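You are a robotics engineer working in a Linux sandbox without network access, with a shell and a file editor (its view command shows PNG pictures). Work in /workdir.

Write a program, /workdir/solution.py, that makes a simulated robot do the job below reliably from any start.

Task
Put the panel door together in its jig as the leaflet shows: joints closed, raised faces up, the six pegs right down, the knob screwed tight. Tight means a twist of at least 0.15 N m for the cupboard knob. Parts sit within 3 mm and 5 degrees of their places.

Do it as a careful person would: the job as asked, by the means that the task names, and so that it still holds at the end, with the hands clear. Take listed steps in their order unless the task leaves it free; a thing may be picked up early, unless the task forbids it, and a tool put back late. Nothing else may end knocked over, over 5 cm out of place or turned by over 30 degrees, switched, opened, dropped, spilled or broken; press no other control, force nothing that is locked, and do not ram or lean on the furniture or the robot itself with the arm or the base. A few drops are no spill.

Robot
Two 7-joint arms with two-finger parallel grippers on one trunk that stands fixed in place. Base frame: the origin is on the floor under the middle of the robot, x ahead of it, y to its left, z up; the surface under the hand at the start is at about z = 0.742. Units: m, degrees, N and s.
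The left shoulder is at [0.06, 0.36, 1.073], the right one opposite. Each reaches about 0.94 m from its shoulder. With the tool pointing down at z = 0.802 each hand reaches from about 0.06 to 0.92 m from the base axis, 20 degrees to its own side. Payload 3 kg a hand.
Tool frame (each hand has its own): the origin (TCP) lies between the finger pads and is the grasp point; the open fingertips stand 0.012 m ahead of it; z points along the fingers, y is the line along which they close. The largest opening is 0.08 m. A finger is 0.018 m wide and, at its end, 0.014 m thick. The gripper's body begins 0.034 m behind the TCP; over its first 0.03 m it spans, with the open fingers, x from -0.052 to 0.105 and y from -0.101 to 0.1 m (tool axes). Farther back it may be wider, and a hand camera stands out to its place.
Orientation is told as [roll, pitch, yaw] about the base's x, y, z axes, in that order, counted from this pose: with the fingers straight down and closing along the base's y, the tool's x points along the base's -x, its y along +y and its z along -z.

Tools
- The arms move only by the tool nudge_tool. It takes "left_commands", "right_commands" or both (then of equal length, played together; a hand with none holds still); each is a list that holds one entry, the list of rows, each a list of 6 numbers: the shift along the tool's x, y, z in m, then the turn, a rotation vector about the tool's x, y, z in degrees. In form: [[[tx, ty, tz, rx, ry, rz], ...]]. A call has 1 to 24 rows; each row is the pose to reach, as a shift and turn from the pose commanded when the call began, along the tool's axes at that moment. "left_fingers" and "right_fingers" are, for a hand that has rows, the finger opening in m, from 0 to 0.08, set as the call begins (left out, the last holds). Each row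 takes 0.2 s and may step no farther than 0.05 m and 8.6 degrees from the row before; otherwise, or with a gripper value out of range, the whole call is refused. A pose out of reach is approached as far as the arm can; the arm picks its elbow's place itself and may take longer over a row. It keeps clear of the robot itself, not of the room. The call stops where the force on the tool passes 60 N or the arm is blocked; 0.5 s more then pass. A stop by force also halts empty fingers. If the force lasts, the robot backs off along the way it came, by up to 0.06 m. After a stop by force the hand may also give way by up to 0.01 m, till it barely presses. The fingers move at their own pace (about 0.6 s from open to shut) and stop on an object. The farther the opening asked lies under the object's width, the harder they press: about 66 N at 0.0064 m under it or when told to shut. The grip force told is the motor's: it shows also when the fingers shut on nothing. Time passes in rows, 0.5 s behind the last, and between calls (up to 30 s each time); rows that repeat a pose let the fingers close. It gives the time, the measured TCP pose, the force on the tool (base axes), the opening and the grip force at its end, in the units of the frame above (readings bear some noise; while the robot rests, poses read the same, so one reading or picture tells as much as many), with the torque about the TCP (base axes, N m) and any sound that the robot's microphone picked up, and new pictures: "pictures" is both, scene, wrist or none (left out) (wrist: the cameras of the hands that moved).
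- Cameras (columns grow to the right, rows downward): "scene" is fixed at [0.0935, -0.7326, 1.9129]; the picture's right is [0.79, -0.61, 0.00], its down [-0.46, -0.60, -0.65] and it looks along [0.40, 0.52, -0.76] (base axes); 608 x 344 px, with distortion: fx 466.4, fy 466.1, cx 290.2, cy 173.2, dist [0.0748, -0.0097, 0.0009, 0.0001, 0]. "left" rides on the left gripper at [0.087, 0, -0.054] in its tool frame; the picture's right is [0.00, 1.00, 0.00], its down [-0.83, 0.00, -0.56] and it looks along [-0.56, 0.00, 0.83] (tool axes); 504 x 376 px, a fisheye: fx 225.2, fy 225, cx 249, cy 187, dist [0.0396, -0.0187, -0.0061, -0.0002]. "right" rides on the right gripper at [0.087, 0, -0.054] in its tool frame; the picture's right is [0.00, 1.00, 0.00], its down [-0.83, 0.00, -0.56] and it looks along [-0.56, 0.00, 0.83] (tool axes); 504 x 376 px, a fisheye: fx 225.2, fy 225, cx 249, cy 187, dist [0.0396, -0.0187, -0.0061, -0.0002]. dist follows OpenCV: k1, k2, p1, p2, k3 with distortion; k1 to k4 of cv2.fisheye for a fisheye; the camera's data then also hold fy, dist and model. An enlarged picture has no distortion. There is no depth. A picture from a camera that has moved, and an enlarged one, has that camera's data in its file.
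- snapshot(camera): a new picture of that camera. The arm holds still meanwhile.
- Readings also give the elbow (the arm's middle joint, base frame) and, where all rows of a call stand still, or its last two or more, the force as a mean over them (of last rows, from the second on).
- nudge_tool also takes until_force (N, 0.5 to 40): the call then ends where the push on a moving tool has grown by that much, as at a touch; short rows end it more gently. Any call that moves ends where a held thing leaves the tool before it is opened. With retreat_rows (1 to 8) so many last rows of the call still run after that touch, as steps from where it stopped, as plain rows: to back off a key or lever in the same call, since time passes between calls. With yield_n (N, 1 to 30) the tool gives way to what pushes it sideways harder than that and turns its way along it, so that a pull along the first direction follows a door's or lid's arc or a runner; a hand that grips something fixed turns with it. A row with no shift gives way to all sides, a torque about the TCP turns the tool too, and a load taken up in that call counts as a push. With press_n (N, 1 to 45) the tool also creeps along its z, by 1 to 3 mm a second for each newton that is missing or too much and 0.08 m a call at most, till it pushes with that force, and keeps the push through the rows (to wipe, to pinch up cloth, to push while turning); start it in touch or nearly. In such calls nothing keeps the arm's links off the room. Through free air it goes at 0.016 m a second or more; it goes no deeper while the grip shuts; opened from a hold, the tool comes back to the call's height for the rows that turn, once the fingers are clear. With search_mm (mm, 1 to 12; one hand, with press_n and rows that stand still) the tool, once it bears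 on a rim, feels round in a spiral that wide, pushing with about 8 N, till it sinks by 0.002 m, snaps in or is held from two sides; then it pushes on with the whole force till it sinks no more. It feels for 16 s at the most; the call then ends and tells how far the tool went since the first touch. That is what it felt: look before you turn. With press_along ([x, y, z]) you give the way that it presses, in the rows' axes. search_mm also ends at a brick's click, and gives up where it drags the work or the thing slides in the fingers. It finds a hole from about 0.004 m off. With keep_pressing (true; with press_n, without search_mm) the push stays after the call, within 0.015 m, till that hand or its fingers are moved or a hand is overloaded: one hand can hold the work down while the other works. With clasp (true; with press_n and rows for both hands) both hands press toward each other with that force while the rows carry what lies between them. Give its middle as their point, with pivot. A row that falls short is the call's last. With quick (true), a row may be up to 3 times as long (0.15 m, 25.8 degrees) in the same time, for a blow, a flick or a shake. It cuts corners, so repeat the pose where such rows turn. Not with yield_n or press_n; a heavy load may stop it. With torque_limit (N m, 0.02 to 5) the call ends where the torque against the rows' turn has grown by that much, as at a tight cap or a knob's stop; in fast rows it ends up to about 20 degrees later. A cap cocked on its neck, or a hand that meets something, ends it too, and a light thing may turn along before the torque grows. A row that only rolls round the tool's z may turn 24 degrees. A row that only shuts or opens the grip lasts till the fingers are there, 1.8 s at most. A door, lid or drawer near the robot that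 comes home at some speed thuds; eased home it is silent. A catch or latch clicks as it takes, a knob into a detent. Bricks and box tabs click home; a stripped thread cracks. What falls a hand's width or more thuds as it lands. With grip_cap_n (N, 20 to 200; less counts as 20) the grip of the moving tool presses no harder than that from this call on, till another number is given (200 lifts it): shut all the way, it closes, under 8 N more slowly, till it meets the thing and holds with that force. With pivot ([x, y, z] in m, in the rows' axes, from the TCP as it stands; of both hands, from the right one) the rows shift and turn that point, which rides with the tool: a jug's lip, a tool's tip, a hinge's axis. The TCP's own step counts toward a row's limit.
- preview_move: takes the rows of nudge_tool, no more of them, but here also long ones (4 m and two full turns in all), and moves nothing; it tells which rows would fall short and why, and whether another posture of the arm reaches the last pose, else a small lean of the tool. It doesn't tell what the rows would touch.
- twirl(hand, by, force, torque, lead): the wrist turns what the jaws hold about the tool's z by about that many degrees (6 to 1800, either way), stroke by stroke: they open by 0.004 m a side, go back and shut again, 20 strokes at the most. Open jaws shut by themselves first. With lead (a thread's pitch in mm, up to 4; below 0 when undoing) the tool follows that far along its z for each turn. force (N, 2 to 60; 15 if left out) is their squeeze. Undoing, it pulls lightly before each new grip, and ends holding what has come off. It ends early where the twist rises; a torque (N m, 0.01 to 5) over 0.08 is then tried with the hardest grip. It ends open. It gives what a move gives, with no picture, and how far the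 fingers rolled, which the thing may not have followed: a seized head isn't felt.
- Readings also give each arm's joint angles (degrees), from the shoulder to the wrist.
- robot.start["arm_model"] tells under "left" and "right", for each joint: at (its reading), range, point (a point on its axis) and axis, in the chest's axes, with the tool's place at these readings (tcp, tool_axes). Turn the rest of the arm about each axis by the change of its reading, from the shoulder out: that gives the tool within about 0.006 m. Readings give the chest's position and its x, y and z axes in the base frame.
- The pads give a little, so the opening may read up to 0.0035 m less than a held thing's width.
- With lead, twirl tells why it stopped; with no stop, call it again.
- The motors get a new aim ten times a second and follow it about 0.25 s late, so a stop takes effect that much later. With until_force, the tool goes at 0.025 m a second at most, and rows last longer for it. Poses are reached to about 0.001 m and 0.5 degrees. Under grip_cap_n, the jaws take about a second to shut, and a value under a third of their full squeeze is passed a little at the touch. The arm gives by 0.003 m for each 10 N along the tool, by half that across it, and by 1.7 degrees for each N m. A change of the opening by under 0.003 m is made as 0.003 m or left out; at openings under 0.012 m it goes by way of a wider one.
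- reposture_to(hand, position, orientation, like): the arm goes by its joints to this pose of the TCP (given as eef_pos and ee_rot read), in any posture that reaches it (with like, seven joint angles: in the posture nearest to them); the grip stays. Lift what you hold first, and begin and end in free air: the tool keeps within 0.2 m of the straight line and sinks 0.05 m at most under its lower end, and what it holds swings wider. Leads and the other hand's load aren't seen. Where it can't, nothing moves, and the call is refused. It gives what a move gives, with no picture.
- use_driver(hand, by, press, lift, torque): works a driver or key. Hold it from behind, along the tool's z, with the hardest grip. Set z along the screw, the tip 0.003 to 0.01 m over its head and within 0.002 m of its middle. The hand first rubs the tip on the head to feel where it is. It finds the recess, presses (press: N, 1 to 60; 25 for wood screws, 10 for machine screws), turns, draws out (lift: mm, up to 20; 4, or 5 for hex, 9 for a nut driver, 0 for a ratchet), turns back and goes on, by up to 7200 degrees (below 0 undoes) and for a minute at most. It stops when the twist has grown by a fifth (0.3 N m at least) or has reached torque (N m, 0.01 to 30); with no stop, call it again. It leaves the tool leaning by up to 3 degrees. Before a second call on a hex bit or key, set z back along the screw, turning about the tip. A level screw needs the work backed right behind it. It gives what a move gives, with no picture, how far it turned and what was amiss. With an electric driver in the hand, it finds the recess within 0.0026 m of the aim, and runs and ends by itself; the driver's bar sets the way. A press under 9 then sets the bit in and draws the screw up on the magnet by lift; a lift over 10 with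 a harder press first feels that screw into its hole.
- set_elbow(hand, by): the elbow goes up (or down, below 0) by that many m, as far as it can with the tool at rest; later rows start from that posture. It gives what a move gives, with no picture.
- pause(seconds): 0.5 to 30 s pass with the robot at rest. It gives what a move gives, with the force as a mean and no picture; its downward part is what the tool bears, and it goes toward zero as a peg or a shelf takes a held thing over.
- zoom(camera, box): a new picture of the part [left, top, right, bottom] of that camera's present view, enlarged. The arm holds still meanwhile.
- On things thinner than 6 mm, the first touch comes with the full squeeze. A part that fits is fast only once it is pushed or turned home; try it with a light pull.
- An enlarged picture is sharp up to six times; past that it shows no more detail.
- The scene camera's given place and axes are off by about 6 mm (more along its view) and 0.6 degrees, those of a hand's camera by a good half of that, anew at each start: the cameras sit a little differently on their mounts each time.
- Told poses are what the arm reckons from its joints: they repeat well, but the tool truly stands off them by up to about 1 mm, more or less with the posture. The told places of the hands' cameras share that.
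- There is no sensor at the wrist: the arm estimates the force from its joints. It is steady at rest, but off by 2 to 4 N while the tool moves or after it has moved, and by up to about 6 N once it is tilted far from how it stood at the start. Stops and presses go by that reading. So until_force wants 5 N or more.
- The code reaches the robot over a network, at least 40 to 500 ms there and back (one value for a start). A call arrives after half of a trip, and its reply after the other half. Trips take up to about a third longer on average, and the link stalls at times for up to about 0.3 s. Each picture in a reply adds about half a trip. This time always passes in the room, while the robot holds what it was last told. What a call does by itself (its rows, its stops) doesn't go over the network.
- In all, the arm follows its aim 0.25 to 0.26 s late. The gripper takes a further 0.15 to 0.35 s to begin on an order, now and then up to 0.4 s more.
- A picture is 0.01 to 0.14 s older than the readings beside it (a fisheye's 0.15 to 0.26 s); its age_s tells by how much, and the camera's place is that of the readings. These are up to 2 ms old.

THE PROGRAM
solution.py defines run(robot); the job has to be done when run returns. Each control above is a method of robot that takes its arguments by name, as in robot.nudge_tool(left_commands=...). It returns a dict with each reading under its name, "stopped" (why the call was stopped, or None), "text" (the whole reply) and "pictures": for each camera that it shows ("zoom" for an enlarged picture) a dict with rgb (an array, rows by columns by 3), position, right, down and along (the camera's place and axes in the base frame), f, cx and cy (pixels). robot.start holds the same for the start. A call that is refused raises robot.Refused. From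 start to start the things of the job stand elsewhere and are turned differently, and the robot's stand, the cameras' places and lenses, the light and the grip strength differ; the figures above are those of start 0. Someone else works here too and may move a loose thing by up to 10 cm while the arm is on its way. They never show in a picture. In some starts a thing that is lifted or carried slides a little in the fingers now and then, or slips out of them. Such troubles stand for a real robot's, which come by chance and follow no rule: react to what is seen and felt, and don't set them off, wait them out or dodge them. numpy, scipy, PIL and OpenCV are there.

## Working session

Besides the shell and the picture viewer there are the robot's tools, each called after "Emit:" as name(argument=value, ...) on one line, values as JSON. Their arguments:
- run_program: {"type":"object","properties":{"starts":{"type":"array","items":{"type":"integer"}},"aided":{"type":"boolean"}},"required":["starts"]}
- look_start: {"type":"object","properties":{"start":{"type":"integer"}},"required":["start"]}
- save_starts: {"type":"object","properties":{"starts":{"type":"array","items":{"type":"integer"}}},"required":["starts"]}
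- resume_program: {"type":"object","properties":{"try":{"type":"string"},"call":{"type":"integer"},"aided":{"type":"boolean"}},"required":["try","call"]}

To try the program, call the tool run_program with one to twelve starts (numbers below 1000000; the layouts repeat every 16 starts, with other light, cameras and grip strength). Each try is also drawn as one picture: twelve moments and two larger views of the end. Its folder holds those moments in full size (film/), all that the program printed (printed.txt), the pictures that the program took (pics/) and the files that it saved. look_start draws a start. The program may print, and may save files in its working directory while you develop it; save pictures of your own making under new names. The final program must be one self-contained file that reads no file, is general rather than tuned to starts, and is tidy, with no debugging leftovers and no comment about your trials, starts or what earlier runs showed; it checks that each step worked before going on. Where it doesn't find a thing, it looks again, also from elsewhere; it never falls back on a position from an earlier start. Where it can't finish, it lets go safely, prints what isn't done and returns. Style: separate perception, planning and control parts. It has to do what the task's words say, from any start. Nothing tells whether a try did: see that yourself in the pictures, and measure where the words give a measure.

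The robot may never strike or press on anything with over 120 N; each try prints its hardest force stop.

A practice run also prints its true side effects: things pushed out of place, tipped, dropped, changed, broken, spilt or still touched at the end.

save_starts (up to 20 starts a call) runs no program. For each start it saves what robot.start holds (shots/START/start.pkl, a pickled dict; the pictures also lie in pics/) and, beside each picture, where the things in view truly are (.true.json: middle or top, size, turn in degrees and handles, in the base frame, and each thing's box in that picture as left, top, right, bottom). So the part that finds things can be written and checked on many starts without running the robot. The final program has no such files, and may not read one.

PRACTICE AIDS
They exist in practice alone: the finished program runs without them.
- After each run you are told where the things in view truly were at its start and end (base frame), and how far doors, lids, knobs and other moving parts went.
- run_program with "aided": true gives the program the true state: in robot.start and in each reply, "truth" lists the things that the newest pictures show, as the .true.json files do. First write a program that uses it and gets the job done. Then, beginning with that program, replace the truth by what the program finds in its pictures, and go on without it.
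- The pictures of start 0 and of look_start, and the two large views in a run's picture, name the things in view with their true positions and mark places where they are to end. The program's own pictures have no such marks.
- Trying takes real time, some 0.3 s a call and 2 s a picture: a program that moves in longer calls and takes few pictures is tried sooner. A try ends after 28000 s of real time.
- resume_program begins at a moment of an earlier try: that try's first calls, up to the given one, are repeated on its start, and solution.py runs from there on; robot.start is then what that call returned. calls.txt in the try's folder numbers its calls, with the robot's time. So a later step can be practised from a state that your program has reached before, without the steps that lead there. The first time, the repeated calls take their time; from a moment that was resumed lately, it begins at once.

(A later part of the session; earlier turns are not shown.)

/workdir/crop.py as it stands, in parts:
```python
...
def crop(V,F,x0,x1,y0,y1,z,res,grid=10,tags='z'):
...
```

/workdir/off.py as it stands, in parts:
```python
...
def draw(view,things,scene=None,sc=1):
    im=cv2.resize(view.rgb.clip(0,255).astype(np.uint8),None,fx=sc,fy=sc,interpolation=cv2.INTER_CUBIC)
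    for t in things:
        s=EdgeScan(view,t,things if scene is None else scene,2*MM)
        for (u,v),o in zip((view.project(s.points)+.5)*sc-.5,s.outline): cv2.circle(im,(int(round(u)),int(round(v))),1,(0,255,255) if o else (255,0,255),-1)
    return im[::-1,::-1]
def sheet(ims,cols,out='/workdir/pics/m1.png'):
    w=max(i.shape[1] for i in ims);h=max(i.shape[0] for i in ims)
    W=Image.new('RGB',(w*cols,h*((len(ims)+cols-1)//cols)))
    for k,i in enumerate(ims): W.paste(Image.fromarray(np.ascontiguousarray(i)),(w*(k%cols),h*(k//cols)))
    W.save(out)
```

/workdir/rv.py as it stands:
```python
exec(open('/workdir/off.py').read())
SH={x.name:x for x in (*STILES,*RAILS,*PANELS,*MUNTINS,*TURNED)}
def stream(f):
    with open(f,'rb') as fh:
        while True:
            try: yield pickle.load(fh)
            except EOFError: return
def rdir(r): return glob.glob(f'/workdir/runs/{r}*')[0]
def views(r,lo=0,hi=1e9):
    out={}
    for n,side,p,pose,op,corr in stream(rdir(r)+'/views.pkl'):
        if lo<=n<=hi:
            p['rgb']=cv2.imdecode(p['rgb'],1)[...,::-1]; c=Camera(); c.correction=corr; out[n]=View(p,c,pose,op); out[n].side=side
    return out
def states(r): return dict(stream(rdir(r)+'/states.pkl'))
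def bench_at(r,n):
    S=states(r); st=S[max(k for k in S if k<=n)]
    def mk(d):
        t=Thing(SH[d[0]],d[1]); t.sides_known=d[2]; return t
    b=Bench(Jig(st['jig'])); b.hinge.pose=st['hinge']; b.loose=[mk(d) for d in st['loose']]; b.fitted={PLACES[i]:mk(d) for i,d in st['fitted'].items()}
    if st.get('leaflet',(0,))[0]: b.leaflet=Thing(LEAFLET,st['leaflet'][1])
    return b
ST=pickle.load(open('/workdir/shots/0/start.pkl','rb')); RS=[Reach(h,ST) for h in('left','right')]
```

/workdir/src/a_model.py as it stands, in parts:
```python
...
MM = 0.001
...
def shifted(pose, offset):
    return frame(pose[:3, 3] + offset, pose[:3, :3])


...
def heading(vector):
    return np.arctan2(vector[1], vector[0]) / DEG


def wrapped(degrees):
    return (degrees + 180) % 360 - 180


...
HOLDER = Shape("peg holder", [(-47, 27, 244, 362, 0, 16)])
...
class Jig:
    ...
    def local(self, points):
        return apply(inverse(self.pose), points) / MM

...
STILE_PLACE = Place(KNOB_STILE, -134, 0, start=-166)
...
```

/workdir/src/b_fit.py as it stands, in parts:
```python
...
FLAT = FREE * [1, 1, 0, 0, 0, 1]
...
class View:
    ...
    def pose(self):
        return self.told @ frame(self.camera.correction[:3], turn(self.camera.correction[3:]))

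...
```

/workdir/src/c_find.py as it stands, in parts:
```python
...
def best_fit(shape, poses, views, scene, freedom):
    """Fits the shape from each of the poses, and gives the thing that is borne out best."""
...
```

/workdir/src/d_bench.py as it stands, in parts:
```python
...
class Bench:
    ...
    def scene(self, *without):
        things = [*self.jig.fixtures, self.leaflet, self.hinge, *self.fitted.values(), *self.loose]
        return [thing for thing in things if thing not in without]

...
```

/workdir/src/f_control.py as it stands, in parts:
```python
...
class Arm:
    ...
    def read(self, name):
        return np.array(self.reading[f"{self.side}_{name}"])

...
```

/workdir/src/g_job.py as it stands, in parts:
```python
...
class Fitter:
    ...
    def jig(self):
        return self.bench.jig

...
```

View /workdir/pics/m1.png

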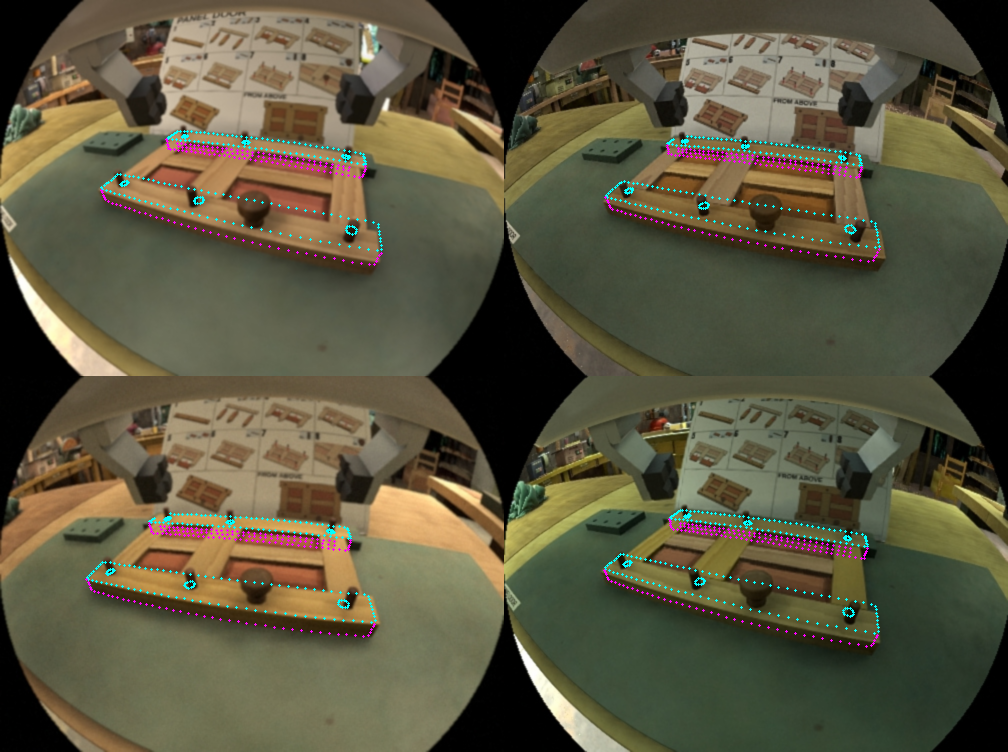

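View /workdir/runs/017_start60/film.png

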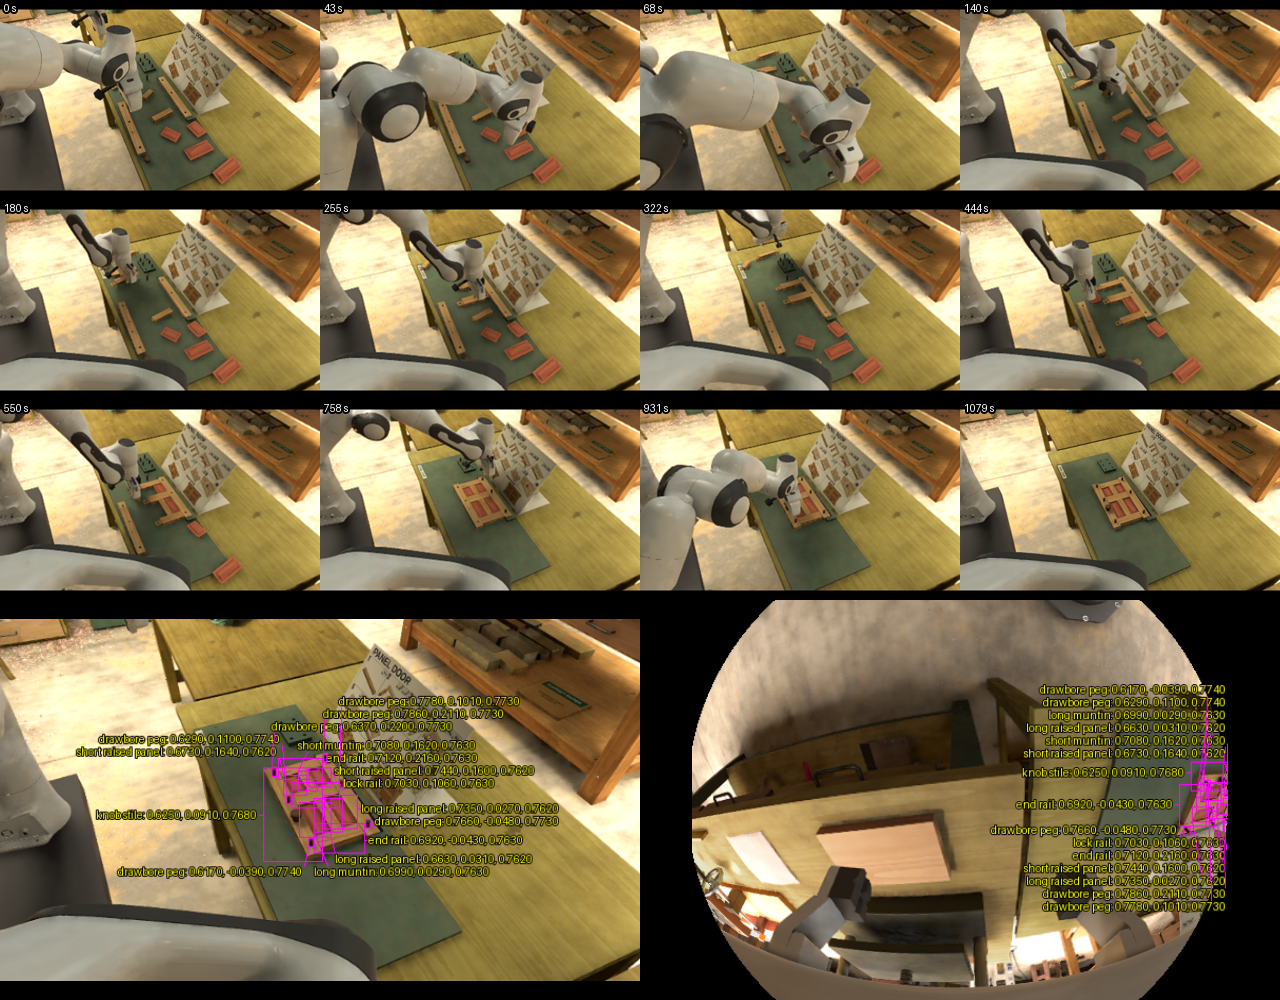

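```bash
cd /workdir && cat > t33.py <<'E'
exec(open('rv.py').read())
import glob
for r,pre,post in (('017_start60',(536,562),(566,600)),('017_start51',(495,522),(526,560)),('017_start61',(520,550),(554,590)),('017_start63',(480,504),(508,540))):
    b=bench_at(r,pre[1]-10)
    for lo,hi in (pre,post):
        V=list(views(r,lo,hi).values()); out=[]
        for t0 in (b.hinge,b.fitted[STILE_PLACE],b.jig.holder,b.jig.board):
            poses=[shifted(t0.pose,(dx*b.jig.inward+dy*b.jig.leftward)*MM) for dx in (0,-8) for dy in (-5,0,5)]
            sc=[x for x in b.scene() if x is not t0] if t0 is not b.jig.board else []
            t=best_fit(t0.shape,poses,V,sc if lo==pre[0] else [],FLAT)
            d=b.jig.local(t.pose[:3,3])-b.jig.local(t0.pose[:3,3])
            if t0.shape is HOLDER: d=b.jig.local(t.middle)-b.jig.local(t0.middle)
            out.append(f"{t0.shape.name} {d[:2]} {wrapped(heading(t.pose[:3,0])-heading(t0.pose[:3,0])):.2f} s{t.score:.2f}")
        print(r,lo,len(V),' | '.join(out))
E
python t33.py
python - <<'E'
from PIL import Image
import glob,numpy as np
ims=[]
for r in ('60','51'):
    fs=sorted(glob.glob(f'/workdir/runs/017_start{r}/film/*.png'))
    print(fs)
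a=np.asarray(Image.open('/workdir/runs/017_start60/film/09_758s.png').convert('RGB')).astype(int);b=np.asarray(Image.open('/workdir/runs/017_start60/film/11_1079s.png').convert('RGB')).astype(int)
print(a.shape)
d=np.clip(128+2*(b-a),0,255).astype(np.uint8)
Image.fromarray(d).crop((150,50,480,344)).resize((990,882),Image.BICUBIC).save('/workdir/pics/m2.png')
E
```

```text
017_start60 536 6 hinge stile [ 3.39 -0.68] -1.40 s0.60 | knob stile [-0.25  0.  ] -0.11 s0.86 | peg holder [-0. -5.] 0.00 s0.00 | board [ 0. -5.] 0.00 s0.00
017_start60 566 10 hinge stile [-6.29 -0.01] -1.28 s0.73 | knob stile [-8.3   2.82] -1.32 s0.63 | peg holder [-0. -5.] 0.00 s0.00 | board [ 0. -5.] 0.00 s0.00
017_start51 495 6 hinge stile [ 0. -5.] 0.00 s0.00 | knob stile [-1.34 -0.05] -0.06 s0.84 | peg holder [ 0. -5.] 0.00 s0.00 | board [ 0. -5.] 0.00 s0.00
017_start51 526 20 hinge stile [-7.05 -1.03] -0.28 s0.74 | knob stile [-9.58 -3.63] -0.61 s0.72 | peg holder [ 0. -5.] 0.00 s0.00 | board [ 0. -5.] 0.00 s0.00
017_start61 520 8 hinge stile [-1.53  1.55] 0.04 s0.68 | knob stile [1.8  0.79] 0.44 s0.60 | peg holder [ 0. -5.] 0.00 s0.00 | board [ 0. -5.] 0.00 s0.00
017_start61 554 20 hinge stile [-4.85  1.01] -0.29 s0.53 | knob stile [-7.2   1.64] -0.63 s0.55 | peg holder [ 0. -5.] 0.00 s0.00 | board [ 0. -5.] 0.00 s0.00
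017_start63 480 6 hinge stile [-1.15  0.18] -0.27 s0.81 | knob stile [-0.06 -0.36] -0.09 s0.83 | peg holder [ 0. -5.] 0.00 s0.00 | board [ 0. -5.] 0.00 s0.00
017_start63 508 10 hinge stile [ 0.59 -0.17] 0.06 s0.71 | knob stile [-1.24 -3.51] -0.22 s0.67 | peg holder [ 0. -5.] 0.00 s0.00 | board [ 0. -5.] 0.00 s0.00
['/workdir/runs/017_start60/film/00_0s.png', '/workdir/runs/017_start60/film/01_43s.png', '/workdir/runs/017_start60/film/02_68s.png', '/workdir/runs/017_start60/film/03_140s.png', '/workdir/runs/017_start60/film/04_180s.png', '/workdir/runs/017_start60/film/05_255s.png', '/workdir/runs/017_start60/film/06_322s.png', '/workdir/runs/017_start60/film/07_444s.png', '/workdir/runs/017_start60/film/08_550s.png', '/workdir/runs/017_start60/film/09_758s.png', '/workdir/runs/017_start60/film/10_931s.png', '/workdir/runs/017_start60/film/11_1079s.png']
['/workdir/runs/017_start51/film/00_0s.png', '/workdir/runs/017_start51/film/01_48s.png', '/workdir/runs/017_start51/film/02_98s.png', '/workdir/runs/017_start51/film/03_177s.png', '/workdir/runs/017_start51/film/04_287s.png', '/workdir/runs/017_start51/film/05_408s.png', '/workdir/runs/017_start51/film/06_629s.png', '/workdir/runs/017_start51/film/07_919s.png', '/workdir/runs/017_start51/film/08_1153s.png', '/workdir/runs/017_start51/film/09_1386s.png', '/workdir/runs/017_start51/film/10_1709s.png', '/workdir/runs/017_start51/film/11_1980s.png']
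(400, 640, 3)
```

View /workdir/pics/m2.png

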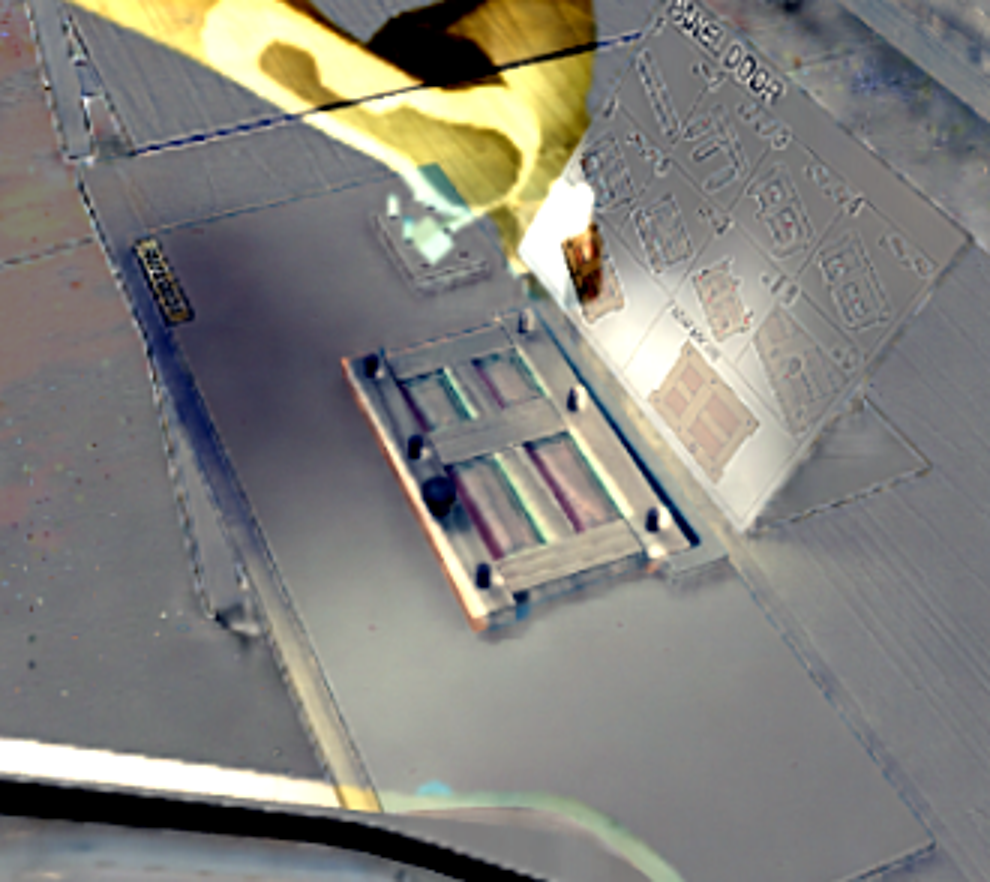

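```bash
cd /workdir && for r in 54 58; do echo == $r; n=$(grep -m1 "stops so far: 1" runs/017_start$r/log.txt | awk -F'[][ ]' '{print $2}'); awk -F'[][ ]' -v n=$n '$2>=n-12 && $2<=n+30' runs/017_start$r/log.txt | grep -v "^.\{10,20\} \(snapshot\|zoom\)" | grep -vE "(nudge_tool|set_elbow) (left|right) +\{[^}]*\} F \[[^]]*\] stops so far" | cut -c1-230 | head -40; done
```

```text
== 54
[383 612s]    feel True left [-0.   0.  -1.9] F [0.8 0.5 3.2]
[389 621s]    refit hinge stile@[19.  -0.5  0. ] yaw -0.0 tilt 0 s0.90 moved [ 1.  -0.5  0. ] [ 0.  0. -0.]
[389 621s]    refit end rail@[-57.9 130.6   0. ] yaw -0.3 tilt 0 s0.85 moved [-0.6  1.1  0. ] [0. 0. 0.]
[389 621s]    refit lock rail@[-58.1  20.4   0. ] yaw 179.5 tilt 0 s0.78 moved [-0.8  0.6  0. ] [ 0.  0. -0.]
[389 621s]    refit end rail@[ -58.1 -130.3    0. ] yaw -179.9 tilt 0 s0.80 moved [-0.8 -0.4  0. ] [0. 0. 0.]
[389 621s]    refit knob stile@[-167.     0.8    0. ] yaw 0.1 tilt 0 s0.93 moved [-1.   0.7  0. ] [0.  0.  0.1]
[389 621s] PUSH_HOME knob stile@[-167.     0.8    0. ] yaw 0.1 tilt 0 s0.93 ->(-134,0)
[392 626s]    feel False left [-0.6 -0.7 -0.2] F [ 0.5 -1.1  1.7]
[393 627s]    feel True left [32.2  0.5 -0.4] F [-0.2 -0.6 -0.9]
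[394 628s]    feel True left [25.3  0.6 -1.3] F [0.9 0.3 0.4]
[395 630s]    feel True left [ 9.6 -0.2 -0.8] F [ 0.1 -1.  -1.1]
[400 634s]    refit knob stile@[-141.2    0.7    0. ] yaw -0.2 tilt 0 s0.96 moved [-0.1 -0.1  0. ] [ 0.   0.  -0.2]
[400 634s] SETBACK the knob stile did not go home
[401 635s] FIND AGAIN []
[401 635s] PUSH_HOME knob stile@[-141.2    0.7    0. ] yaw -0.2 tilt 0 s0.96 ->(-134,0)
[404 640s]    feel False left [0.1 0.1 0.1] F [-0.8  0.1  0.4]
[405 642s]    feel True left [ 3.7  0.2 -0. ] F [ 1.4 -1.3 -1.1]
[406 643s]    feel True left [ 2.5  0.1 -0.1] F [-1.  -1.   0.5]
[411 647s]    refit knob stile@[-133.9    0.7    0. ] yaw -0.1 tilt 0 s0.91 moved [0.1 0.  0. ] [0.  0.  0.1]
[411 647s] DONE knob stile@[-133.9    0.7    0. ] yaw -0.1 tilt 0 s0.91
[411 647s] START_PEG peg@[-51.3 237.8   0. ] yaw -2.5 tilt 0 s0.84 ->(16,-130)
[411 647s]    plan ('left', [0.0, 0.0, 34.0], 'lean', 0, 'open', 24, 'goal', [16.0, -130.0, 8.0])
[414 650s]    refit peg@[-51.7 238.2   0. ] yaw -2.5 tilt 0 s0.92 moved [-0.4  0.4  0. ] [0. 0. 0.]
[416 653s]    feel False left [0.2 0.3 0.4] F [-0.4 -0.3  0.3]
[421 659s]    in hand peg [-1.1  0.2  0.1] [0. 0. 0.] 0.99 width 9.9
[423 661s]    feel False left [0.1 0.  0. ] F [ 1.1 -1.1  1.5]
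== 58
[284 579s]    feel False left [-0.3  0.2 -0.6] F [-0.4  0.5  0.9]
[289 587s]    refit short muntin@[-161.2   77.4    0. ] yaw -0.0 tilt 0 s0.91 moved [0.8 0.1 0. ] [ 0.  0. -0.]
[289 587s] PUSH_HOME short muntin@[-161.2   77.4    0. ] yaw -0.0 tilt 0 s0.91 ->(-58,77)
[292 594s]    feel False left [ 0.  -0.1  0.2] F [1.1 0.6 1. ]
[293 596s]    feel True left [87.3 -0.  -1.2] F [-2.1  0.1  2.8]
[294 601s]    feel False left [ 1.5 -1.3 -1. ] F [-1.8  2.   3.1]
[299 606s]    refit short muntin@[-59.4  78.6   0. ] yaw -0.1 tilt 0 s0.83 moved [-0.3  1.2  0. ] [ 0.  0. -0.]
[299 606s] DONE short muntin@[-59.4  78.6   0. ] yaw -0.1 tilt 0 s0.83
[299 606s] LINE_UP short panel@[  -7.7 -227.6    0. ] yaw 0.1 tilt 0 s0.92 ->(-94,77)
[299 606s]    plan ('right', [0.0, 0.0, 15.0], 'lean', 0, 'open', 69, 'goal', [-175.0, 77.6, 0.0])
[302 612s]    refit short panel@[  -8.2 -228.6    0. ] yaw -0.1 tilt 0 s0.89 moved [-0.5 -1.1  0. ] [ 0.   0.  -0.2]
[304 618s]    feel False left [-0.5 -0.4  0.2] F [1.1 1.6 0.4]
[308 627s]    feel False left [-0.5 -0.4 -1. ] F [0.4 0.2 0.7]
[313 635s]    refit short panel@[-174.6   78.7    0. ] yaw -0.2 tilt 0 s0.92 moved [0.4 1.2 0. ] [ 0.   0.  -0.2]
[313 635s] PUSH_HOME short panel@[-174.6   78.7    0. ] yaw -0.2 tilt 0 s0.92 ->(-94,77)
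[316 643s]    feel False left [-0.   0.4 -0. ] F [0.7 1.6 0.5]
[317 647s]    feel False left [-0.2 -0.1 -0.2] F [-1.3  0.6 -0.1]
[322 652s]    refit short panel@[-93.5  76.2   0. ] yaw -0.1 tilt 0 s0.90 moved [ 0.5 -2.6  0. ] [0.  0.  0.1]
[322 652s] DONE short panel@[-93.5  76.2   0. ] yaw -0.1 tilt 0 s0.90
[322 652s] LINE_UP long panel@[  38.6 -432.5    0. ] yaw -29.8 tilt 0 s0.77 ->(-94,-57)
[322 652s]    plan ('right', [0.0, 0.0, 15.0], 'lean', 0, 'open', 69, 'goal', [-175.0, -56.9, 0.0])
```

```bash
cd /workdir && grep -nE "START_PEG|PRESS_PEG|SETBACK|PARK|MOVE|PUT_BACK|found|FIND" runs/017_start59/log.txt | sed -n '/START_PEG/,$p' | cut -c1-170 | head -70
```

```text
278:[498 765s] START_PEG peg@[ 10.8 260.9   2. ] yaw 6.4 tilt 0 s0.73 ->(16,-130)
290:[516 802s] PRESS_PEG peg@[  16.9 -128.7    8. ] yaw -0.4 tilt 0 s0.80 ->(16,-130)
292:[519 807s] SETBACK a peg is not in its hole
293:[520 808s] FIND AGAIN ['peg']
300:[608 944s]    found peg@[-286.5 -157.7  -12. ] yaw 6.3 tilt 0 s0.47 
301:[608 944s] START_PEG peg@[-286.5 -157.7  -12. ] yaw 6.3 tilt 0 s0.47 ->(16,-130)
304:[611 969s] FIND AGAIN ['peg']
306:[698 1099s]    found peg@[-286.5 -164.4  -12. ] yaw 6.3 tilt 0 s0.46 
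307:[698 1099s] SETBACK the peg was not where it had been
308:[699 1120s] FIND AGAIN []
309:[699 1120s] START_PEG peg@[-286.5 -164.4  -12. ] yaw 6.3 tilt 0 s0.46 ->(16,-130)
312:[702 1124s] FIND AGAIN ['peg']
314:[789 1251s]    found peg@[-286.6 -160.3  -12. ] yaw 6.3 tilt 0 s0.45 
315:[789 1251s] SETBACK the peg was not where it had been
316:[790 1274s] FIND AGAIN []
317:[790 1274s] START_PEG peg@[-286.6 -160.3  -12. ] yaw 6.3 tilt 0 s0.45 ->(16,-130)
320:[793 1278s] FIND AGAIN ['peg']
321:[879 1407s] SETBACK the peg was not where it had been
322:[880 1438s] FIND AGAIN ['peg']
323:[893 1452s]    found peg@[-292.5 -205.5   -7.2] yaw 92.3 tilt 90 s0.57 
324:[893 1452s] START_PEG peg@[-29.3 262.7   2. ] yaw 0.0 tilt 0 s0.81 ->(16,-130)
339:[915 1524s] SETBACK a peg did not find its hole
340:[916 1526s] PUT_BACK
342:[920 1533s] FIND AGAIN ['peg']
343:[933 1547s]    found peg@[-31.6 253.4  20.8] yaw 82.9 tilt 90 s0.50 
344:[933 1547s] START_PEG peg@[ 12.7 304.2   2. ] yaw 6.4 tilt 0 s0.81 ->(16,-130)
348:[937 1561s] FIND AGAIN ['peg']
349:[949 1571s]    found peg@[-29.7 261.9   2. ] yaw 6.4 tilt 0 s0.78 
350:[949 1571s] SETBACK the peg was not where it had been
351:[950 1573s] FIND AGAIN []
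352:[950 1573s] START_PEG peg@[-29.7 261.9   2. ] yaw 6.4 tilt 0 s0.78 ->(16,-130)
364:[969 1624s] PRESS_PEG peg@[  15.7 -129.9    8. ] yaw -0.5 tilt 0 s0.89 ->(16,-130)
367:[973 1630s] START_PEG peg@[ 12.5 304.4   2. ] yaw 6.5 tilt 0 s0.87 ->(16,20)
374:[987 1647s] PRESS_PEG peg@[16.3 21.8  8. ] yaw -0.3 tilt 0 s0.89 ->(16,20)
377:[991 1653s] START_PEG peg@[-29.3 304.1   2. ] yaw 6.4 tilt 0 s0.87 ->(16,130)
384:[1005 1669s] PRESS_PEG peg@[ 17.9 131.2   8. ] yaw -0.3 tilt 0 s0.88 ->(16,130)
387:[1009 1675s] START_PEG peg@[-29.1 346.4   2. ] yaw 6.4 tilt 0 s0.84 ->(-132,-130)
394:[1023 1692s] PRESS_PEG peg@[-132.3 -128.7    8. ] yaw -0.3 tilt 0 s0.88 ->(-132,-130)
397:[1027 1698s] START_PEG peg@[ 13.1 346.2   2. ] yaw 6.4 tilt 0 s0.83 ->(-132,20)
403:[1041 1716s] PRESS_PEG peg@[-131.5   21.6    8. ] yaw -0.2 tilt 0 s0.87 ->(-132,20)
408:[1046 1724s] START_PEG peg@[-292.5 -205.5   -7.2] yaw 92.3 tilt 90 s0.57 ->(-132,130)
409:[1046 1724s] MOVE peg@[-292.5 -205.5   -7.2] yaw 92.3 tilt 90 s0.57
413:[1049 1756s] FIND AGAIN ['peg']
417:[1138 1894s] SETBACK the peg was not where it had been
418:[1139 1925s] FIND AGAIN ['peg']
419:[1152 1939s]    found peg@[-285.9 -302.8    4.8] yaw -89.4 tilt 90 s0.56 
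420:[1152 1939s] START_PEG peg@[-285.9 -302.8    4.8] yaw -89.4 tilt 90 s0.56 ->(-132,130)
424:[1157 1956s] FIND AGAIN ['peg']
427:[1245 2080s] SETBACK the peg was not where it had been
428:[1246 2112s] FIND AGAIN ['peg']
429:[1259 2126s]    found peg@[-286.  -351.7    4.8] yaw 90.5 tilt 90 s0.56 
430:[1259 2126s] START_PEG peg@[-286.  -351.7    4.8] yaw 90.5 tilt 90 s0.56 ->(-132,130)
433:[1262 2137s] FIND AGAIN ['peg']
434:[1276 2153s]    found peg@[-148.4  -39.7    1.7] yaw -90.4 tilt 90 s0.73 
435:[1276 2153s] SETBACK the peg was not where it had been
436:[1277 2163s] FIND AGAIN []
437:[1277 2163s] START_PEG peg@[-148.4  -39.7    1.7] yaw -90.4 tilt 90 s0.73 ->(-132,130)
439:[1277 2163s] SETBACK the peg cannot be got at
440:[1278 2169s] FIND AGAIN ['peg']
443:[1367 2307s]    found peg@[-286.9 -141.6   -7.2] yaw -90.4 tilt 90 s0.47 
444:[1367 2307s] START_PEG peg@[-286.9 -141.6   -7.2] yaw -90.4 tilt 90 s0.47 ->(-132,130)
445:[1367 2307s] MOVE peg@[-286.9 -141.6   -7.2] yaw -90.4 tilt 90 s0.47
450:[1372 2346s] FIND AGAIN ['peg']
451:[1460 2484s]    found peg@[-286.5 -165.3  -12. ] yaw 6.3 tilt 0 s0.46 
452:[1460 2484s] SETBACK the peg was not where it had been
453:[1461 2509s] FIND AGAIN []
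454:[1461 2509s] START_PEG peg@[-286.5 -165.3  -12. ] yaw 6.3 tilt 0 s0.46 ->(-132,130)
458:[1465 2520s] FIND AGAIN ['peg']
```

```bash
cd /workdir && sed -n 278,300p runs/017_start59/log.txt | cut -c1-200; sed -n 324,366p runs/017_start59/log.txt | cut -c1-200; for r in 54 58; do grep -E "stops so far: [12]" runs/017_start$r/log.txt | awk '/far: 1/&&!a++ || /far: 2/&&!b++' | cut -c1-400; done; cat dev.py | head -70
```

```text
[498 765s] START_PEG peg@[ 10.8 260.9   2. ] yaw 6.4 tilt 0 s0.73 ->(16,-130)
[498 765s]    plan ('left', [0.0, 0.0, 34.0], 'lean', 20, 'open', 24, 'goal', [16.0, -130.0, 8.0])
[501 768s]    refit peg@[  9.6 345.6   2. ] yaw 6.4 tilt 0 s0.91 moved [-1.   0.8  0. ] [0. 0. 0.]
[501 768s]    refit peg@[-32.3 345.5   2. ] yaw 6.4 tilt 0 s0.90 moved [-1.   0.8  0. ] [0. 0. 0.]
[501 768s]    refit peg@[  9.6 261.4   2. ] yaw 6.4 tilt 0 s0.80 moved [-1.2  0.5  0. ] [0.  0.  0.1]
[503 771s]    feel False left [0.1 0.2 0.4] F [-0.2 -0.2  0.2]
[508 777s]    in hand peg [ 6.3  0.5 -5.2] [-0.   9.8  0. ] 0.73 width 9.2
[508 777s]    refit hinge stile@[19.7  1.3  0. ] yaw -0.4 tilt 0 s0.90 moved [1.7 1.3 0. ] [ 0.   0.  -0.4]
[510 780s]    feel True left [ -0.4   0.4 -17.4] F [-1.  -0.1 -0.3]
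[511 797s]     nudge_tool left  {'press_n': 10, 'search_mm': 4} F [-1.8  3.4  8. ] the left tool went since the first touch: [0.0026, 0.0011, -0.0036]
[511 797s]    went [ 2.6  0.8 -3.5] [-0.2 -0.4 -0.4]
[514 800s]    feel False left [-0.9  0.5 -0.1] F [ 0.2 -0.7  2. ]
[516 802s] PRESS_PEG peg@[  16.9 -128.7    8. ] yaw -0.4 tilt 0 s0.80 ->(16,-130)
[519 807s]    feel False left [ 0.1 -0.2  0.4] F [-0.8 -0.2  0.8]
[519 807s] SETBACK a peg is not in its hole
[520 808s] FIND AGAIN ['peg']
[571 880s]    refit peg@[ 13.1 346.2   2. ] yaw 6.4 tilt 0 s0.83 moved [3.5 0.6 0. ] [0. 0. 0.]
[571 880s]    refit peg@[ 12.7 304.2   2. ] yaw 6.4 tilt 0 s0.81 moved [2.1 1.4 0. ] [ 0.  0. -0.]
[571 880s]    refit peg@[-29.1 346.4   2. ] yaw 6.4 tilt 0 s0.84 moved [3.2 0.8 0. ] [0. 0. 0.]
[571 880s]    refit peg@[-29.3 262.7   2. ] yaw 0.0 tilt 0 s0.81 moved [3.2 2.1 0. ] [0. 0. 0.]
[571 880s]    refit knob@[-234.2 -217.4    0. ] yaw -0.0 tilt 0 s0.90 moved [0.9 2.  0. ] [ 0.  0. -0.]
[608 944s]    refit peg@[-29.3 304.1   2. ] yaw 6.4 tilt 0 s0.87 moved [2.  1.2 0. ] [0. 0. 0.]
[608 944s]    found peg@[-286.5 -157.7  -12. ] yaw 6.3 tilt 0 s0.47 
[893 1452s] START_PEG peg@[-29.3 262.7   2. ] yaw 0.0 tilt 0 s0.81 ->(16,-130)
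[893 1452s]    plan ('left', [0.0, 0.0, 34.0], 'lean', 20, 'open', 24, 'goal', [16.9, -128.7, 8.0])
[896 1461s]    refit peg@[-29.1 262.9   2. ] yaw 0.1 tilt 0 s0.89 moved [0.2 0.2 0. ] [0.  0.  0.1]
[898 1464s]    feel False left [-0.1 -0.3  0. ] F [-0.6 -0.2 -0.5]
[903 1470s]    in hand peg [-0.5  0.2 -0.5] [0. 0. 0.] 0.95 width 9.5
[903 1470s]    refit hinge stile@[21.1  0.9  0. ] yaw -1.0 tilt 0 s0.65 moved [ 1.4 -0.4  0. ] [ 0.   0.  -0.6]
[905 1472s]    feel True left [ -2.2  -0.7 -22.8] F [1.2 1.1 2.7]
[906 1489s]     nudge_tool left  {'press_n': 10, 'search_mm': 4} F [ 0.4 -1.   6.4] the left tool went since the first touch: [-0.0023, 0.0013, -0.0017]
[906 1489s]    went [-2.4  1.7 -1.7] [-0.4  0.3 -1.9]
[909 1492s]    feel True left [ -1.1  -2.  -12.5] F [1.2 1.8 0.3]
[910 1503s]     nudge_tool left  {'press_n': 10, 'search_mm': 4} F [-1.2 -0.6 -0.4] the left tool went since the first touch: [-0.0003, 0.0044, -0.0055] | stopped in row 2 (left hand): it sank and bea
[910 1503s]    went [-0.1  4.5 -5.7] [-1.5  1.3 -2. ]
[913 1506s]    feel True left [-0.2 -1.5 -6.5] F [-0.7  0.4 -0.9]
[914 1524s]     nudge_tool left  {'press_n': 10, 'search_mm': 4} F [-4.4 -0.4  7.6] the left tool went since the first touch: [-0.0001, 0.0023, -0.0001]
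[914 1524s]    went [ 0.1  2.4 -0.4] [-0.   0.2 -0.3]
[915 1524s] SETBACK a peg did not find its hole
[916 1526s] PUT_BACK
[918 1531s]    feel False left [ 1.3 -0.1 -0.1] F [-1.3 -0.9  0.5]
[920 1533s] FIND AGAIN ['peg']
[933 1547s]    found peg@[-31.6 253.4  20.8] yaw 82.9 tilt 90 s0.50 
[933 1547s] START_PEG peg@[ 12.7 304.2   2. ] yaw 6.4 tilt 0 s0.81 ->(16,-130)
[933 1547s]    plan ('left', [0.0, 0.0, 34.0], 'lean', 20, 'open', 24, 'goal', [16.9, -129.0, 8.0])
[937 1561s]    refit peg@[-31.6 253.4  20.8] yaw 82.9 tilt 90 s0.16 moved [0. 0. 0.] [0. 0. 0.]
[937 1561s]    refit peg@[ 12.5 304.4   2. ] yaw 6.5 tilt 0 s0.87 moved [-0.3  0.2  0. ] [0.  0.  0.1]
[937 1561s] FIND AGAIN ['peg']
[949 1571s]    found peg@[-29.7 261.9   2. ] yaw 6.4 tilt 0 s0.78 
[949 1571s] SETBACK the peg was not where it had been
[950 1573s] FIND AGAIN []
[950 1573s] START_PEG peg@[-29.7 261.9   2. ] yaw 6.4 tilt 0 s0.78 ->(16,-130)
[950 1573s]    plan ('left', [0.0, 0.0, 34.0], 'lean', 20, 'open', 24, 'goal', [16.9, -129.0, 8.0])
[953 1577s]    refit peg@[-29.8 262.3   2. ] yaw 6.4 tilt 0 s0.89 moved [-0.1  0.4  0. ] [0.  0.  0.1]
[955 1580s]    feel False left [ 0.2  0.1 -0.1] F [-0.6 -0.3  0. ]
[960 1585s]    in hand peg [-0.1  0.2 -0.9] [0. 0. 0.] 0.92 width 9.2
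[960 1585s]    refit hinge stile@[18.7  0.1  0. ] yaw -0.5 tilt 0 s0.75 moved [-2.4 -0.9  0. ] [0.  0.  0.5]
[962 1587s]    feel True left [ -3.7  -3.8 -17. ] F [0.3 1.6 0.2]
[963 1601s]     nudge_tool left  {'press_n': 10, 'search_mm': 4} F [-4.4 -3.1  6.3] the left tool went since the first touch: [-0.0017, 0.0107, -0.0014]
[963 1601s]    went [-0.9 12.4 -4.5] [-0.8  0.3 -1.9]
[966 1604s]    feel True left [-0.5  0.2 -7.2] F [-0.9  0.   0.7]
[967 1621s]     nudge_tool left  {'press_n': 10, 'search_mm': 4} F [ 1.4 -1.   7.3] the left tool went since the first touch: [0.0007, -0.0021, -0.0028]
[967 1621s]    went [ 1.  -1.8 -2.6] [-0.2 -0.5  0.2]
[969 1624s] PRESS_PEG peg@[  15.7 -129.9    8. ] yaw -0.5 tilt 0 s0.89 ->(16,-130)
[972 1629s]    feel True left [-1.1  0.5 -7.3] F [-1.2 -0.8  0.2]
[973 1630s] DONE peg@[  15.7 -129.9    0.3] yaw -0.5 tilt 0 s0.89
[393 627s]     nudge_tool left  {'until_force': 7} F [-0.2 -0.6 -0.9] stops so far: 1, the hardest at 60 N | stopped in row 1 (left hand): the force on the tool passed its limit at 60 N (the readings are from after the stop); the commanded pose is now the measured one
[395 630s]     nudge_tool left  {'until_force': 9} F [ 0.1 -1.  -1.1] stops so far: 2, the hardest at 60 N | stopped in row 1 (left hand): the force on the tool passed its limit at 60 N (the readings are from after the stop); the commanded pose is now the measured one
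[293 596s]     nudge_tool right  {'until_force': 7} F [-2.1  0.1  2.8] stops so far: 1, the hardest at 60 N | stopped in row 1 (right hand): the force on the tool passed its limit at 60 N (the readings are from after the stop); the commanded pose is now the measured one
[385 772s]     nudge_tool right  {'until_force': 8} F [ 0.7  1.5 -0.6] stops so far: 2, the hardest at 60 N | stopped in row 1 (right hand): the force on the tool passed its limit at 60 N (the readings are from after the stop); the commanded pose is now the measured one


# ---------------------------------------------------------------- development harness (not in the final program)
import pickle as _pk, time as _tm, traceback as _tb, os as _os
np.set_printoptions(precision=1, suppress=True, linewidth=200)
_SH = {x.name: x for x in (*STILES, *RAILS, *PANELS, *MUNTINS, *TURNED)}
_G = dict(n=0, t=0.0, hands=None, log=None)
def L(*a):
    if _G['log'] is None: _G['log'] = open('log.txt', 'w')
    print(f"[{_G['n']} {_G['t']:.0f}s]", *a, file=_G['log'], flush=True)
class _Stop(BaseException): pass
class _Rob:
    def __init__(s, r): s._r = r; s.start = dict(r.start); s.Refused = r.Refused
    def __getattr__(s, k):
        f = getattr(s._r, k)
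        def g(**kw):
            _G['n'] += 1
            try: out = f(**kw)
            except s.Refused as e: L('REFUSED', k, e); raise
            _G['t'] = out.get('time_s', _G['t'])
            if k in ('snapshot', 'zoom'):
                arm = [a for a in _G['hands'].arms if a.side == kw['camera']][0]
                p = dict(list(out['pictures'].values())[0]); p['rgb'] = cv2.imencode('.jpg', np.asarray(p['rgb'])[..., ::-1], [cv2.IMWRITE_JPEG_QUALITY, 97, cv2.IMWRITE_JPEG_SAMPLING_FACTOR, 0x111111])[1]
                with open('views.pkl', 'ab') as fh: _pk.dump((_G['n'], arm.side, p, arm.pose, arm.opening, arm.camera.correction), fh)
            else:
                notes = [l for l in out['text'].split('\n') if l and not l.startswith(('left_', 'right_', 'time_s', 'chest', 'truth', 'left joints allow', 'right joints allow'))]
                side = kw.get('hand') or ('left' if 'left_commands' in kw else 'right')
                if (out['stopped'] and 'as much as was asked' not in out['text']) or k == 'twirl' or 'press_n' in kw or ('reach' in out['text'] and k != 'set_elbow') or 'sound' in out['text'] or VERBOSE:
                    L('   ', k, side, out['stopped'] if k == 'twirl' else '', {a: b for a, b in kw.items() if 'commands' not in a and a != 'press_along'}, 'F', np.array(out.get(side + '_wrist_force', 0)), ' | '.join(notes)[:420])
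            if _G['t'] > MAX_T: raise _Stop()
            return out
        return g
def _where(t):
    j = _G['hands'].bench.jig
    return f"{t.shape.name}@{j.local(t.pose[:3, 3])} yaw {wrapped(heading(t.pose[:3, 0]) - heading(j.inward)):.1f} tilt {t.tilt:.0f} s{t.score:.2f}"
def _fmt(a):
    if isinstance(a, Thing): return _where(a)
    if isinstance(a, Transfer): return _where(a.thing)
    if isinstance(a, Place): return f"->({a.x},{a.y})"
    if isinstance(a, Arm): return a.side
    return ''
def _wrap(cls, name, before=None, after=None):
    f = getattr(cls, name) if cls else globals()[name]
    def g(*a, **k):
        if before: before(*a, **k)
        out = f(*a, **k)
        if after: after(out, *a, **k)
        return out
    if cls: setattr(cls, name, g)
    else: globals()[name] = g
def _save(fitter):
    b = fitter.bench; d = lambda t: (t.shape.name, t.pose, t.sides_known)
    st = dict(jig=b.jig.pose, hinge=b.hinge.pose, leaflet=(b.leaflet.shape is LEAFLET, b.leaflet.pose), loose=[d(t) for t in b.loose], fitted={PLACES.index(p): d(t) for p, t in b.fitted.items()},
              cams={a.side: (a.camera.correction, a.lens) for a in fitter.hands.arms}, line_ups={PLACES.index(p): n for p, n in b.line_ups.items()}, order=[a.side for a in fitter.hands.arms], model=fitter.hands.arm.robot.start['arm_model'])
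    with open('states.pkl', 'ab') as fh: _pk.dump((_G['n'], st), fh)
    if len(b.fitted) >= STOP_AFTER: raise _Stop()
_wrap(Fitter, 'advance', _save)
for _c, _ns in ((Fitter, 'line_up push_home start_peg press_peg start_knob tighten_knob'), (Handler, 'park move make_room put_back')):
    for _n in _ns.split(): _wrap(_c, _n, lambda s, *a, _n=_n, **k: L(_n.upper(), *map(_fmt, a)))
_wrap(Fitter, 'knob_height', after=lambda o, *a: L('   knob height', round(o / MM, 1)))
_wrap(Fitter, 'record', lambda s, t, p: L('DONE', _where(t)))
_wrap(Bench, 'find_leaflet', after=lambda o, s, v: L(_where(s.leaflet)))
_wrap(Scout, 'find_groove', lambda s, *a: L('GROOVE', *map(_fmt, a)))
_wrap(Scout, 'find_again', lambda s, *a: L('FIND AGAIN', [x.name for x in s.hands.bench.missing()]))
_wrap(Hands, '__init__', after=lambda o, s, r: _G.update(hands=s))
_wrap(None, 'calibrate', after=lambda o, c, t, v: L('calibrated', round(o, 2), c.correction[:3] / MM, (c.correction[3:] / DEG).round(2).tolist(), _where(t)))
_wrap(Bench, 'refine_camera', after=lambda o, s, c, v: L('refined', c.correction[:3] / MM, (c.correction[3:] / DEG).round(2).tolist()))
_wrap(Bench, 'refit_jig', after=lambda o, s, v: L('jig', round(o, 2), s.jig.pose[:3, 3] / MM, round(heading(s.jig.inward), 2)))
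_wrap(Bench, 'find_missing', lambda s, v: _G.update(old=list(s.loose)), lambda o, s, v: [L('   found', _where(t), '' if t.sides_known else 'groove?') for t in s.loose if t not in _G['old']])
_wrap(Handler, 'grip', lambda s, o: L('   plan', (o.reach.side, (o.grasp.pose[:3, 3] / MM).round().tolist(), 'lean', round(angle_between(o.grasp.pose[:3, 2], -UP) * -np.sign(o.grasp.pose[2, 0])), 'open', round(o.opening / MM), 'goal', s.bench.jig.local(o.goal[:3, 3]).round(1).tolist())))
```

```bash
cd /workdir && cat > t33.py <<'E'
exec(open('rv.py').read())
V=views('017_start59',505,536); print(sorted(V))
ks=sorted(V)
ims=[cv2.resize(draw(V[k],[],[]),(504,376)) if V[k].fisheye else cv2.resize(draw(V[k],[],[]),(376,376)) for k in ks if not V[k].fisheye][:6]
V2=views('017_start59',902,903); ims.append(cv2.resize(draw(V2[903],[],[]),(376,376)))
sheet(ims,3)
E
python t33.py; sed -n '/^def brown_map/,$p' src/c_find.py
```

```text
[507, 508, 524, 525, 527, 528, 530, 531, 533, 534, 536]
def brown_map(view, level, known):
    """Per pixel: how much it looks like the dark turned parts, and whether that can be told there."""
    redness, brightness = against_board(view)
    window = 1 + 2 * int(30 * MM * view.focal[0] / (view.eye[2] - level))
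    red_around, bright_around = (cv2.medianBlur(np.clip(80 * image, 1, 255).astype(np.uint8), window) / 80
                                 for image in (redness, brightness))
    dark = np.where(red_around > 1.15, ramp(brightness / bright_around, 0.85, 0.65), ramp(brightness, 1.4, 1.1))
    brown = (ramp(redness, 1.12, 1.26) * dark).astype(np.float32)
    telling = np.ones(brown.shape, np.float32)
    for thing in known:
        pixels = view.project(thing.cloud)
        pixels = pixels[view.contains(pixels, -60)]
        if len(pixels):
            cv2.fillConvexPoly(telling, cv2.convexHull(np.rint(pixels).astype(np.int32)), 0)
    telling = cv2.erode(telling, np.ones((3, 3)))
    return np.dstack([brown * telling, telling])


def brownness(points, maps):
    """For a two-dimensional array of points, how brown the views show them on average."""
    total = np.zeros((*points.shape[:2], 2))
    for view, image in maps.items():
        sight = view.eye - points
        weight = view.shows(points.reshape(-1, 3)).reshape(points.shape[:2]) * ramp(unit(sight)[..., 2], 0.4, 0.8)
        total += sampled(image, view.project(points)) * weight[..., None]
    return (total[..., 0] / (total[..., 1] + 0.2)).astype(np.float32)


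def on_side(shape):
    """The pose of a turned part lying on its side, with its middle over the origin."""
    rotation = turn([0, (90 if shape is PEG else 72) * DEG, 0])
    return frame(-rotation @ shape.middle - UP * ((shape.cloud - shape.middle) @ rotation[2]).min(), rotation)


def colour_match(thing, maps):
    """How much browner the inside of the thing shows than the air beside it."""
    local = thing.shape.cloud - thing.shape.middle
    beside = local + unit(local * [1, 1, 0]) * 9 * MM
    inside, outside = brownness(apply(thing.pose, np.array([0.7 * local, beside]) + thing.shape.middle), maps).mean(1)
    return inside - 0.5 * outside


def brown_spots(maps, jig, heights):
    """Small brown places, at these heights over the board, on which the views agree."""
    given = []
    for height in heights:
        points = apply(jig.pose, level_grid((-0.31, -0.6), (0.23, 0.6), height * MM, 3 * MM))
        brown = brownness(points, maps)
        sharp, soft, wide = (cv2.GaussianBlur(brown, (0, 0), spread) for spread in (0.7, 3, 9))
        score = (sharp + 0.3 * soft - 0.8 * wide) * jig.open_ground(points).astype(np.float32)
        for cell in peaks(score, 0.5 if height > 10 else 0.4, 25):
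            if all(np.hypot(*(points[cell] - other)[:2]) > 7 * MM for other in given):
                given.append(points[cell])
                yield points[cell]


def surface_under(point, jig, scene):
    """The height of the highest face on which something can lie at this point."""
    column = np.array([*point[:2], jig.level]) + UP * np.arange(-12, 41)[:, None] * MM
    solid = np.any([thing.distance(column) < 0.5 * MM for thing in [jig.board, *scene] if thing.shape not in TURNED], 0)
    return column[solid, 2].max(initial=column[0, 2])


def find_turned_parts(views, jig, wanted, scene, perched):
    """Looks for the wanted pegs and the knob, standing or lying, either beside the flat parts or perched on them."""
    wanted, found, doubtful = list(wanted), [], []
    known = [thing for thing in scene if thing.shape in TURNED or len(thing.shape.samples) and not perched]

    def claim(fits, floor):
        for thing in sorted(fits, key=lambda thing: -thing.score):
            if thing.score > floor and thing.shape in wanted and not overlaps(thing, found):
                wanted.remove(thing.shape)
                found.append(thing)

    maps = {view: brown_map(view, jig.level, known) for view in views if view.fisheye and wanted}
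    for spot in brown_spots(maps, jig, (25, 42) if perched else (31, 19, 6, -6)):
        surface = frame([*spot[:2], surface_under(spot, jig, scene if perched else jig.fixtures)])
        if any(thing.distance(spot[None])[0] < 8 * MM for thing in found) or spot[2] > surface[2, 3] + 45 * MM:
            continue
        near = {view: maps[view] for view in best_views(maps, spot, 4)}
        for shape in dict.fromkeys(wanted):
            foot = frame([*spot[:2], jig.ground(spot)]) if shape is PEG else surface
            upright = [shifted(foot, np.array([x, y, 0]) * MM) for x in (-5, 0, 5) for y in (-5, 0, 5)]
            lying = [surface @ frame(rotation=yawed(yaw)) @ frame([slide * MM, 0, 0]) @ on_side(shape)
                     for yaw in range(0, 360, 20) for slide in (-12, -6, 0, 6, 12)]
            for poses, count in ((upright, 1), (lying, 4)):
                matches = [colour_match(Thing(shape, pose), near) for pose in poses]
                if max(matches) > 0.35:
                    starts = [poses[index] for index in np.argsort(matches)[-count:]]
                    thing = best_fit(shape, starts, views, scene, LEVEL if perched else FLAT)
                    thing.score = np.sqrt(thing.score * max(colour_match(thing, near), 0))
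                    doubtful.append(thing)
        claim(doubtful, CERTAIN if perched else SURE)
        if not wanted:
            break
    if not perched:
        claim(doubtful, LIKELY)
    return found
```

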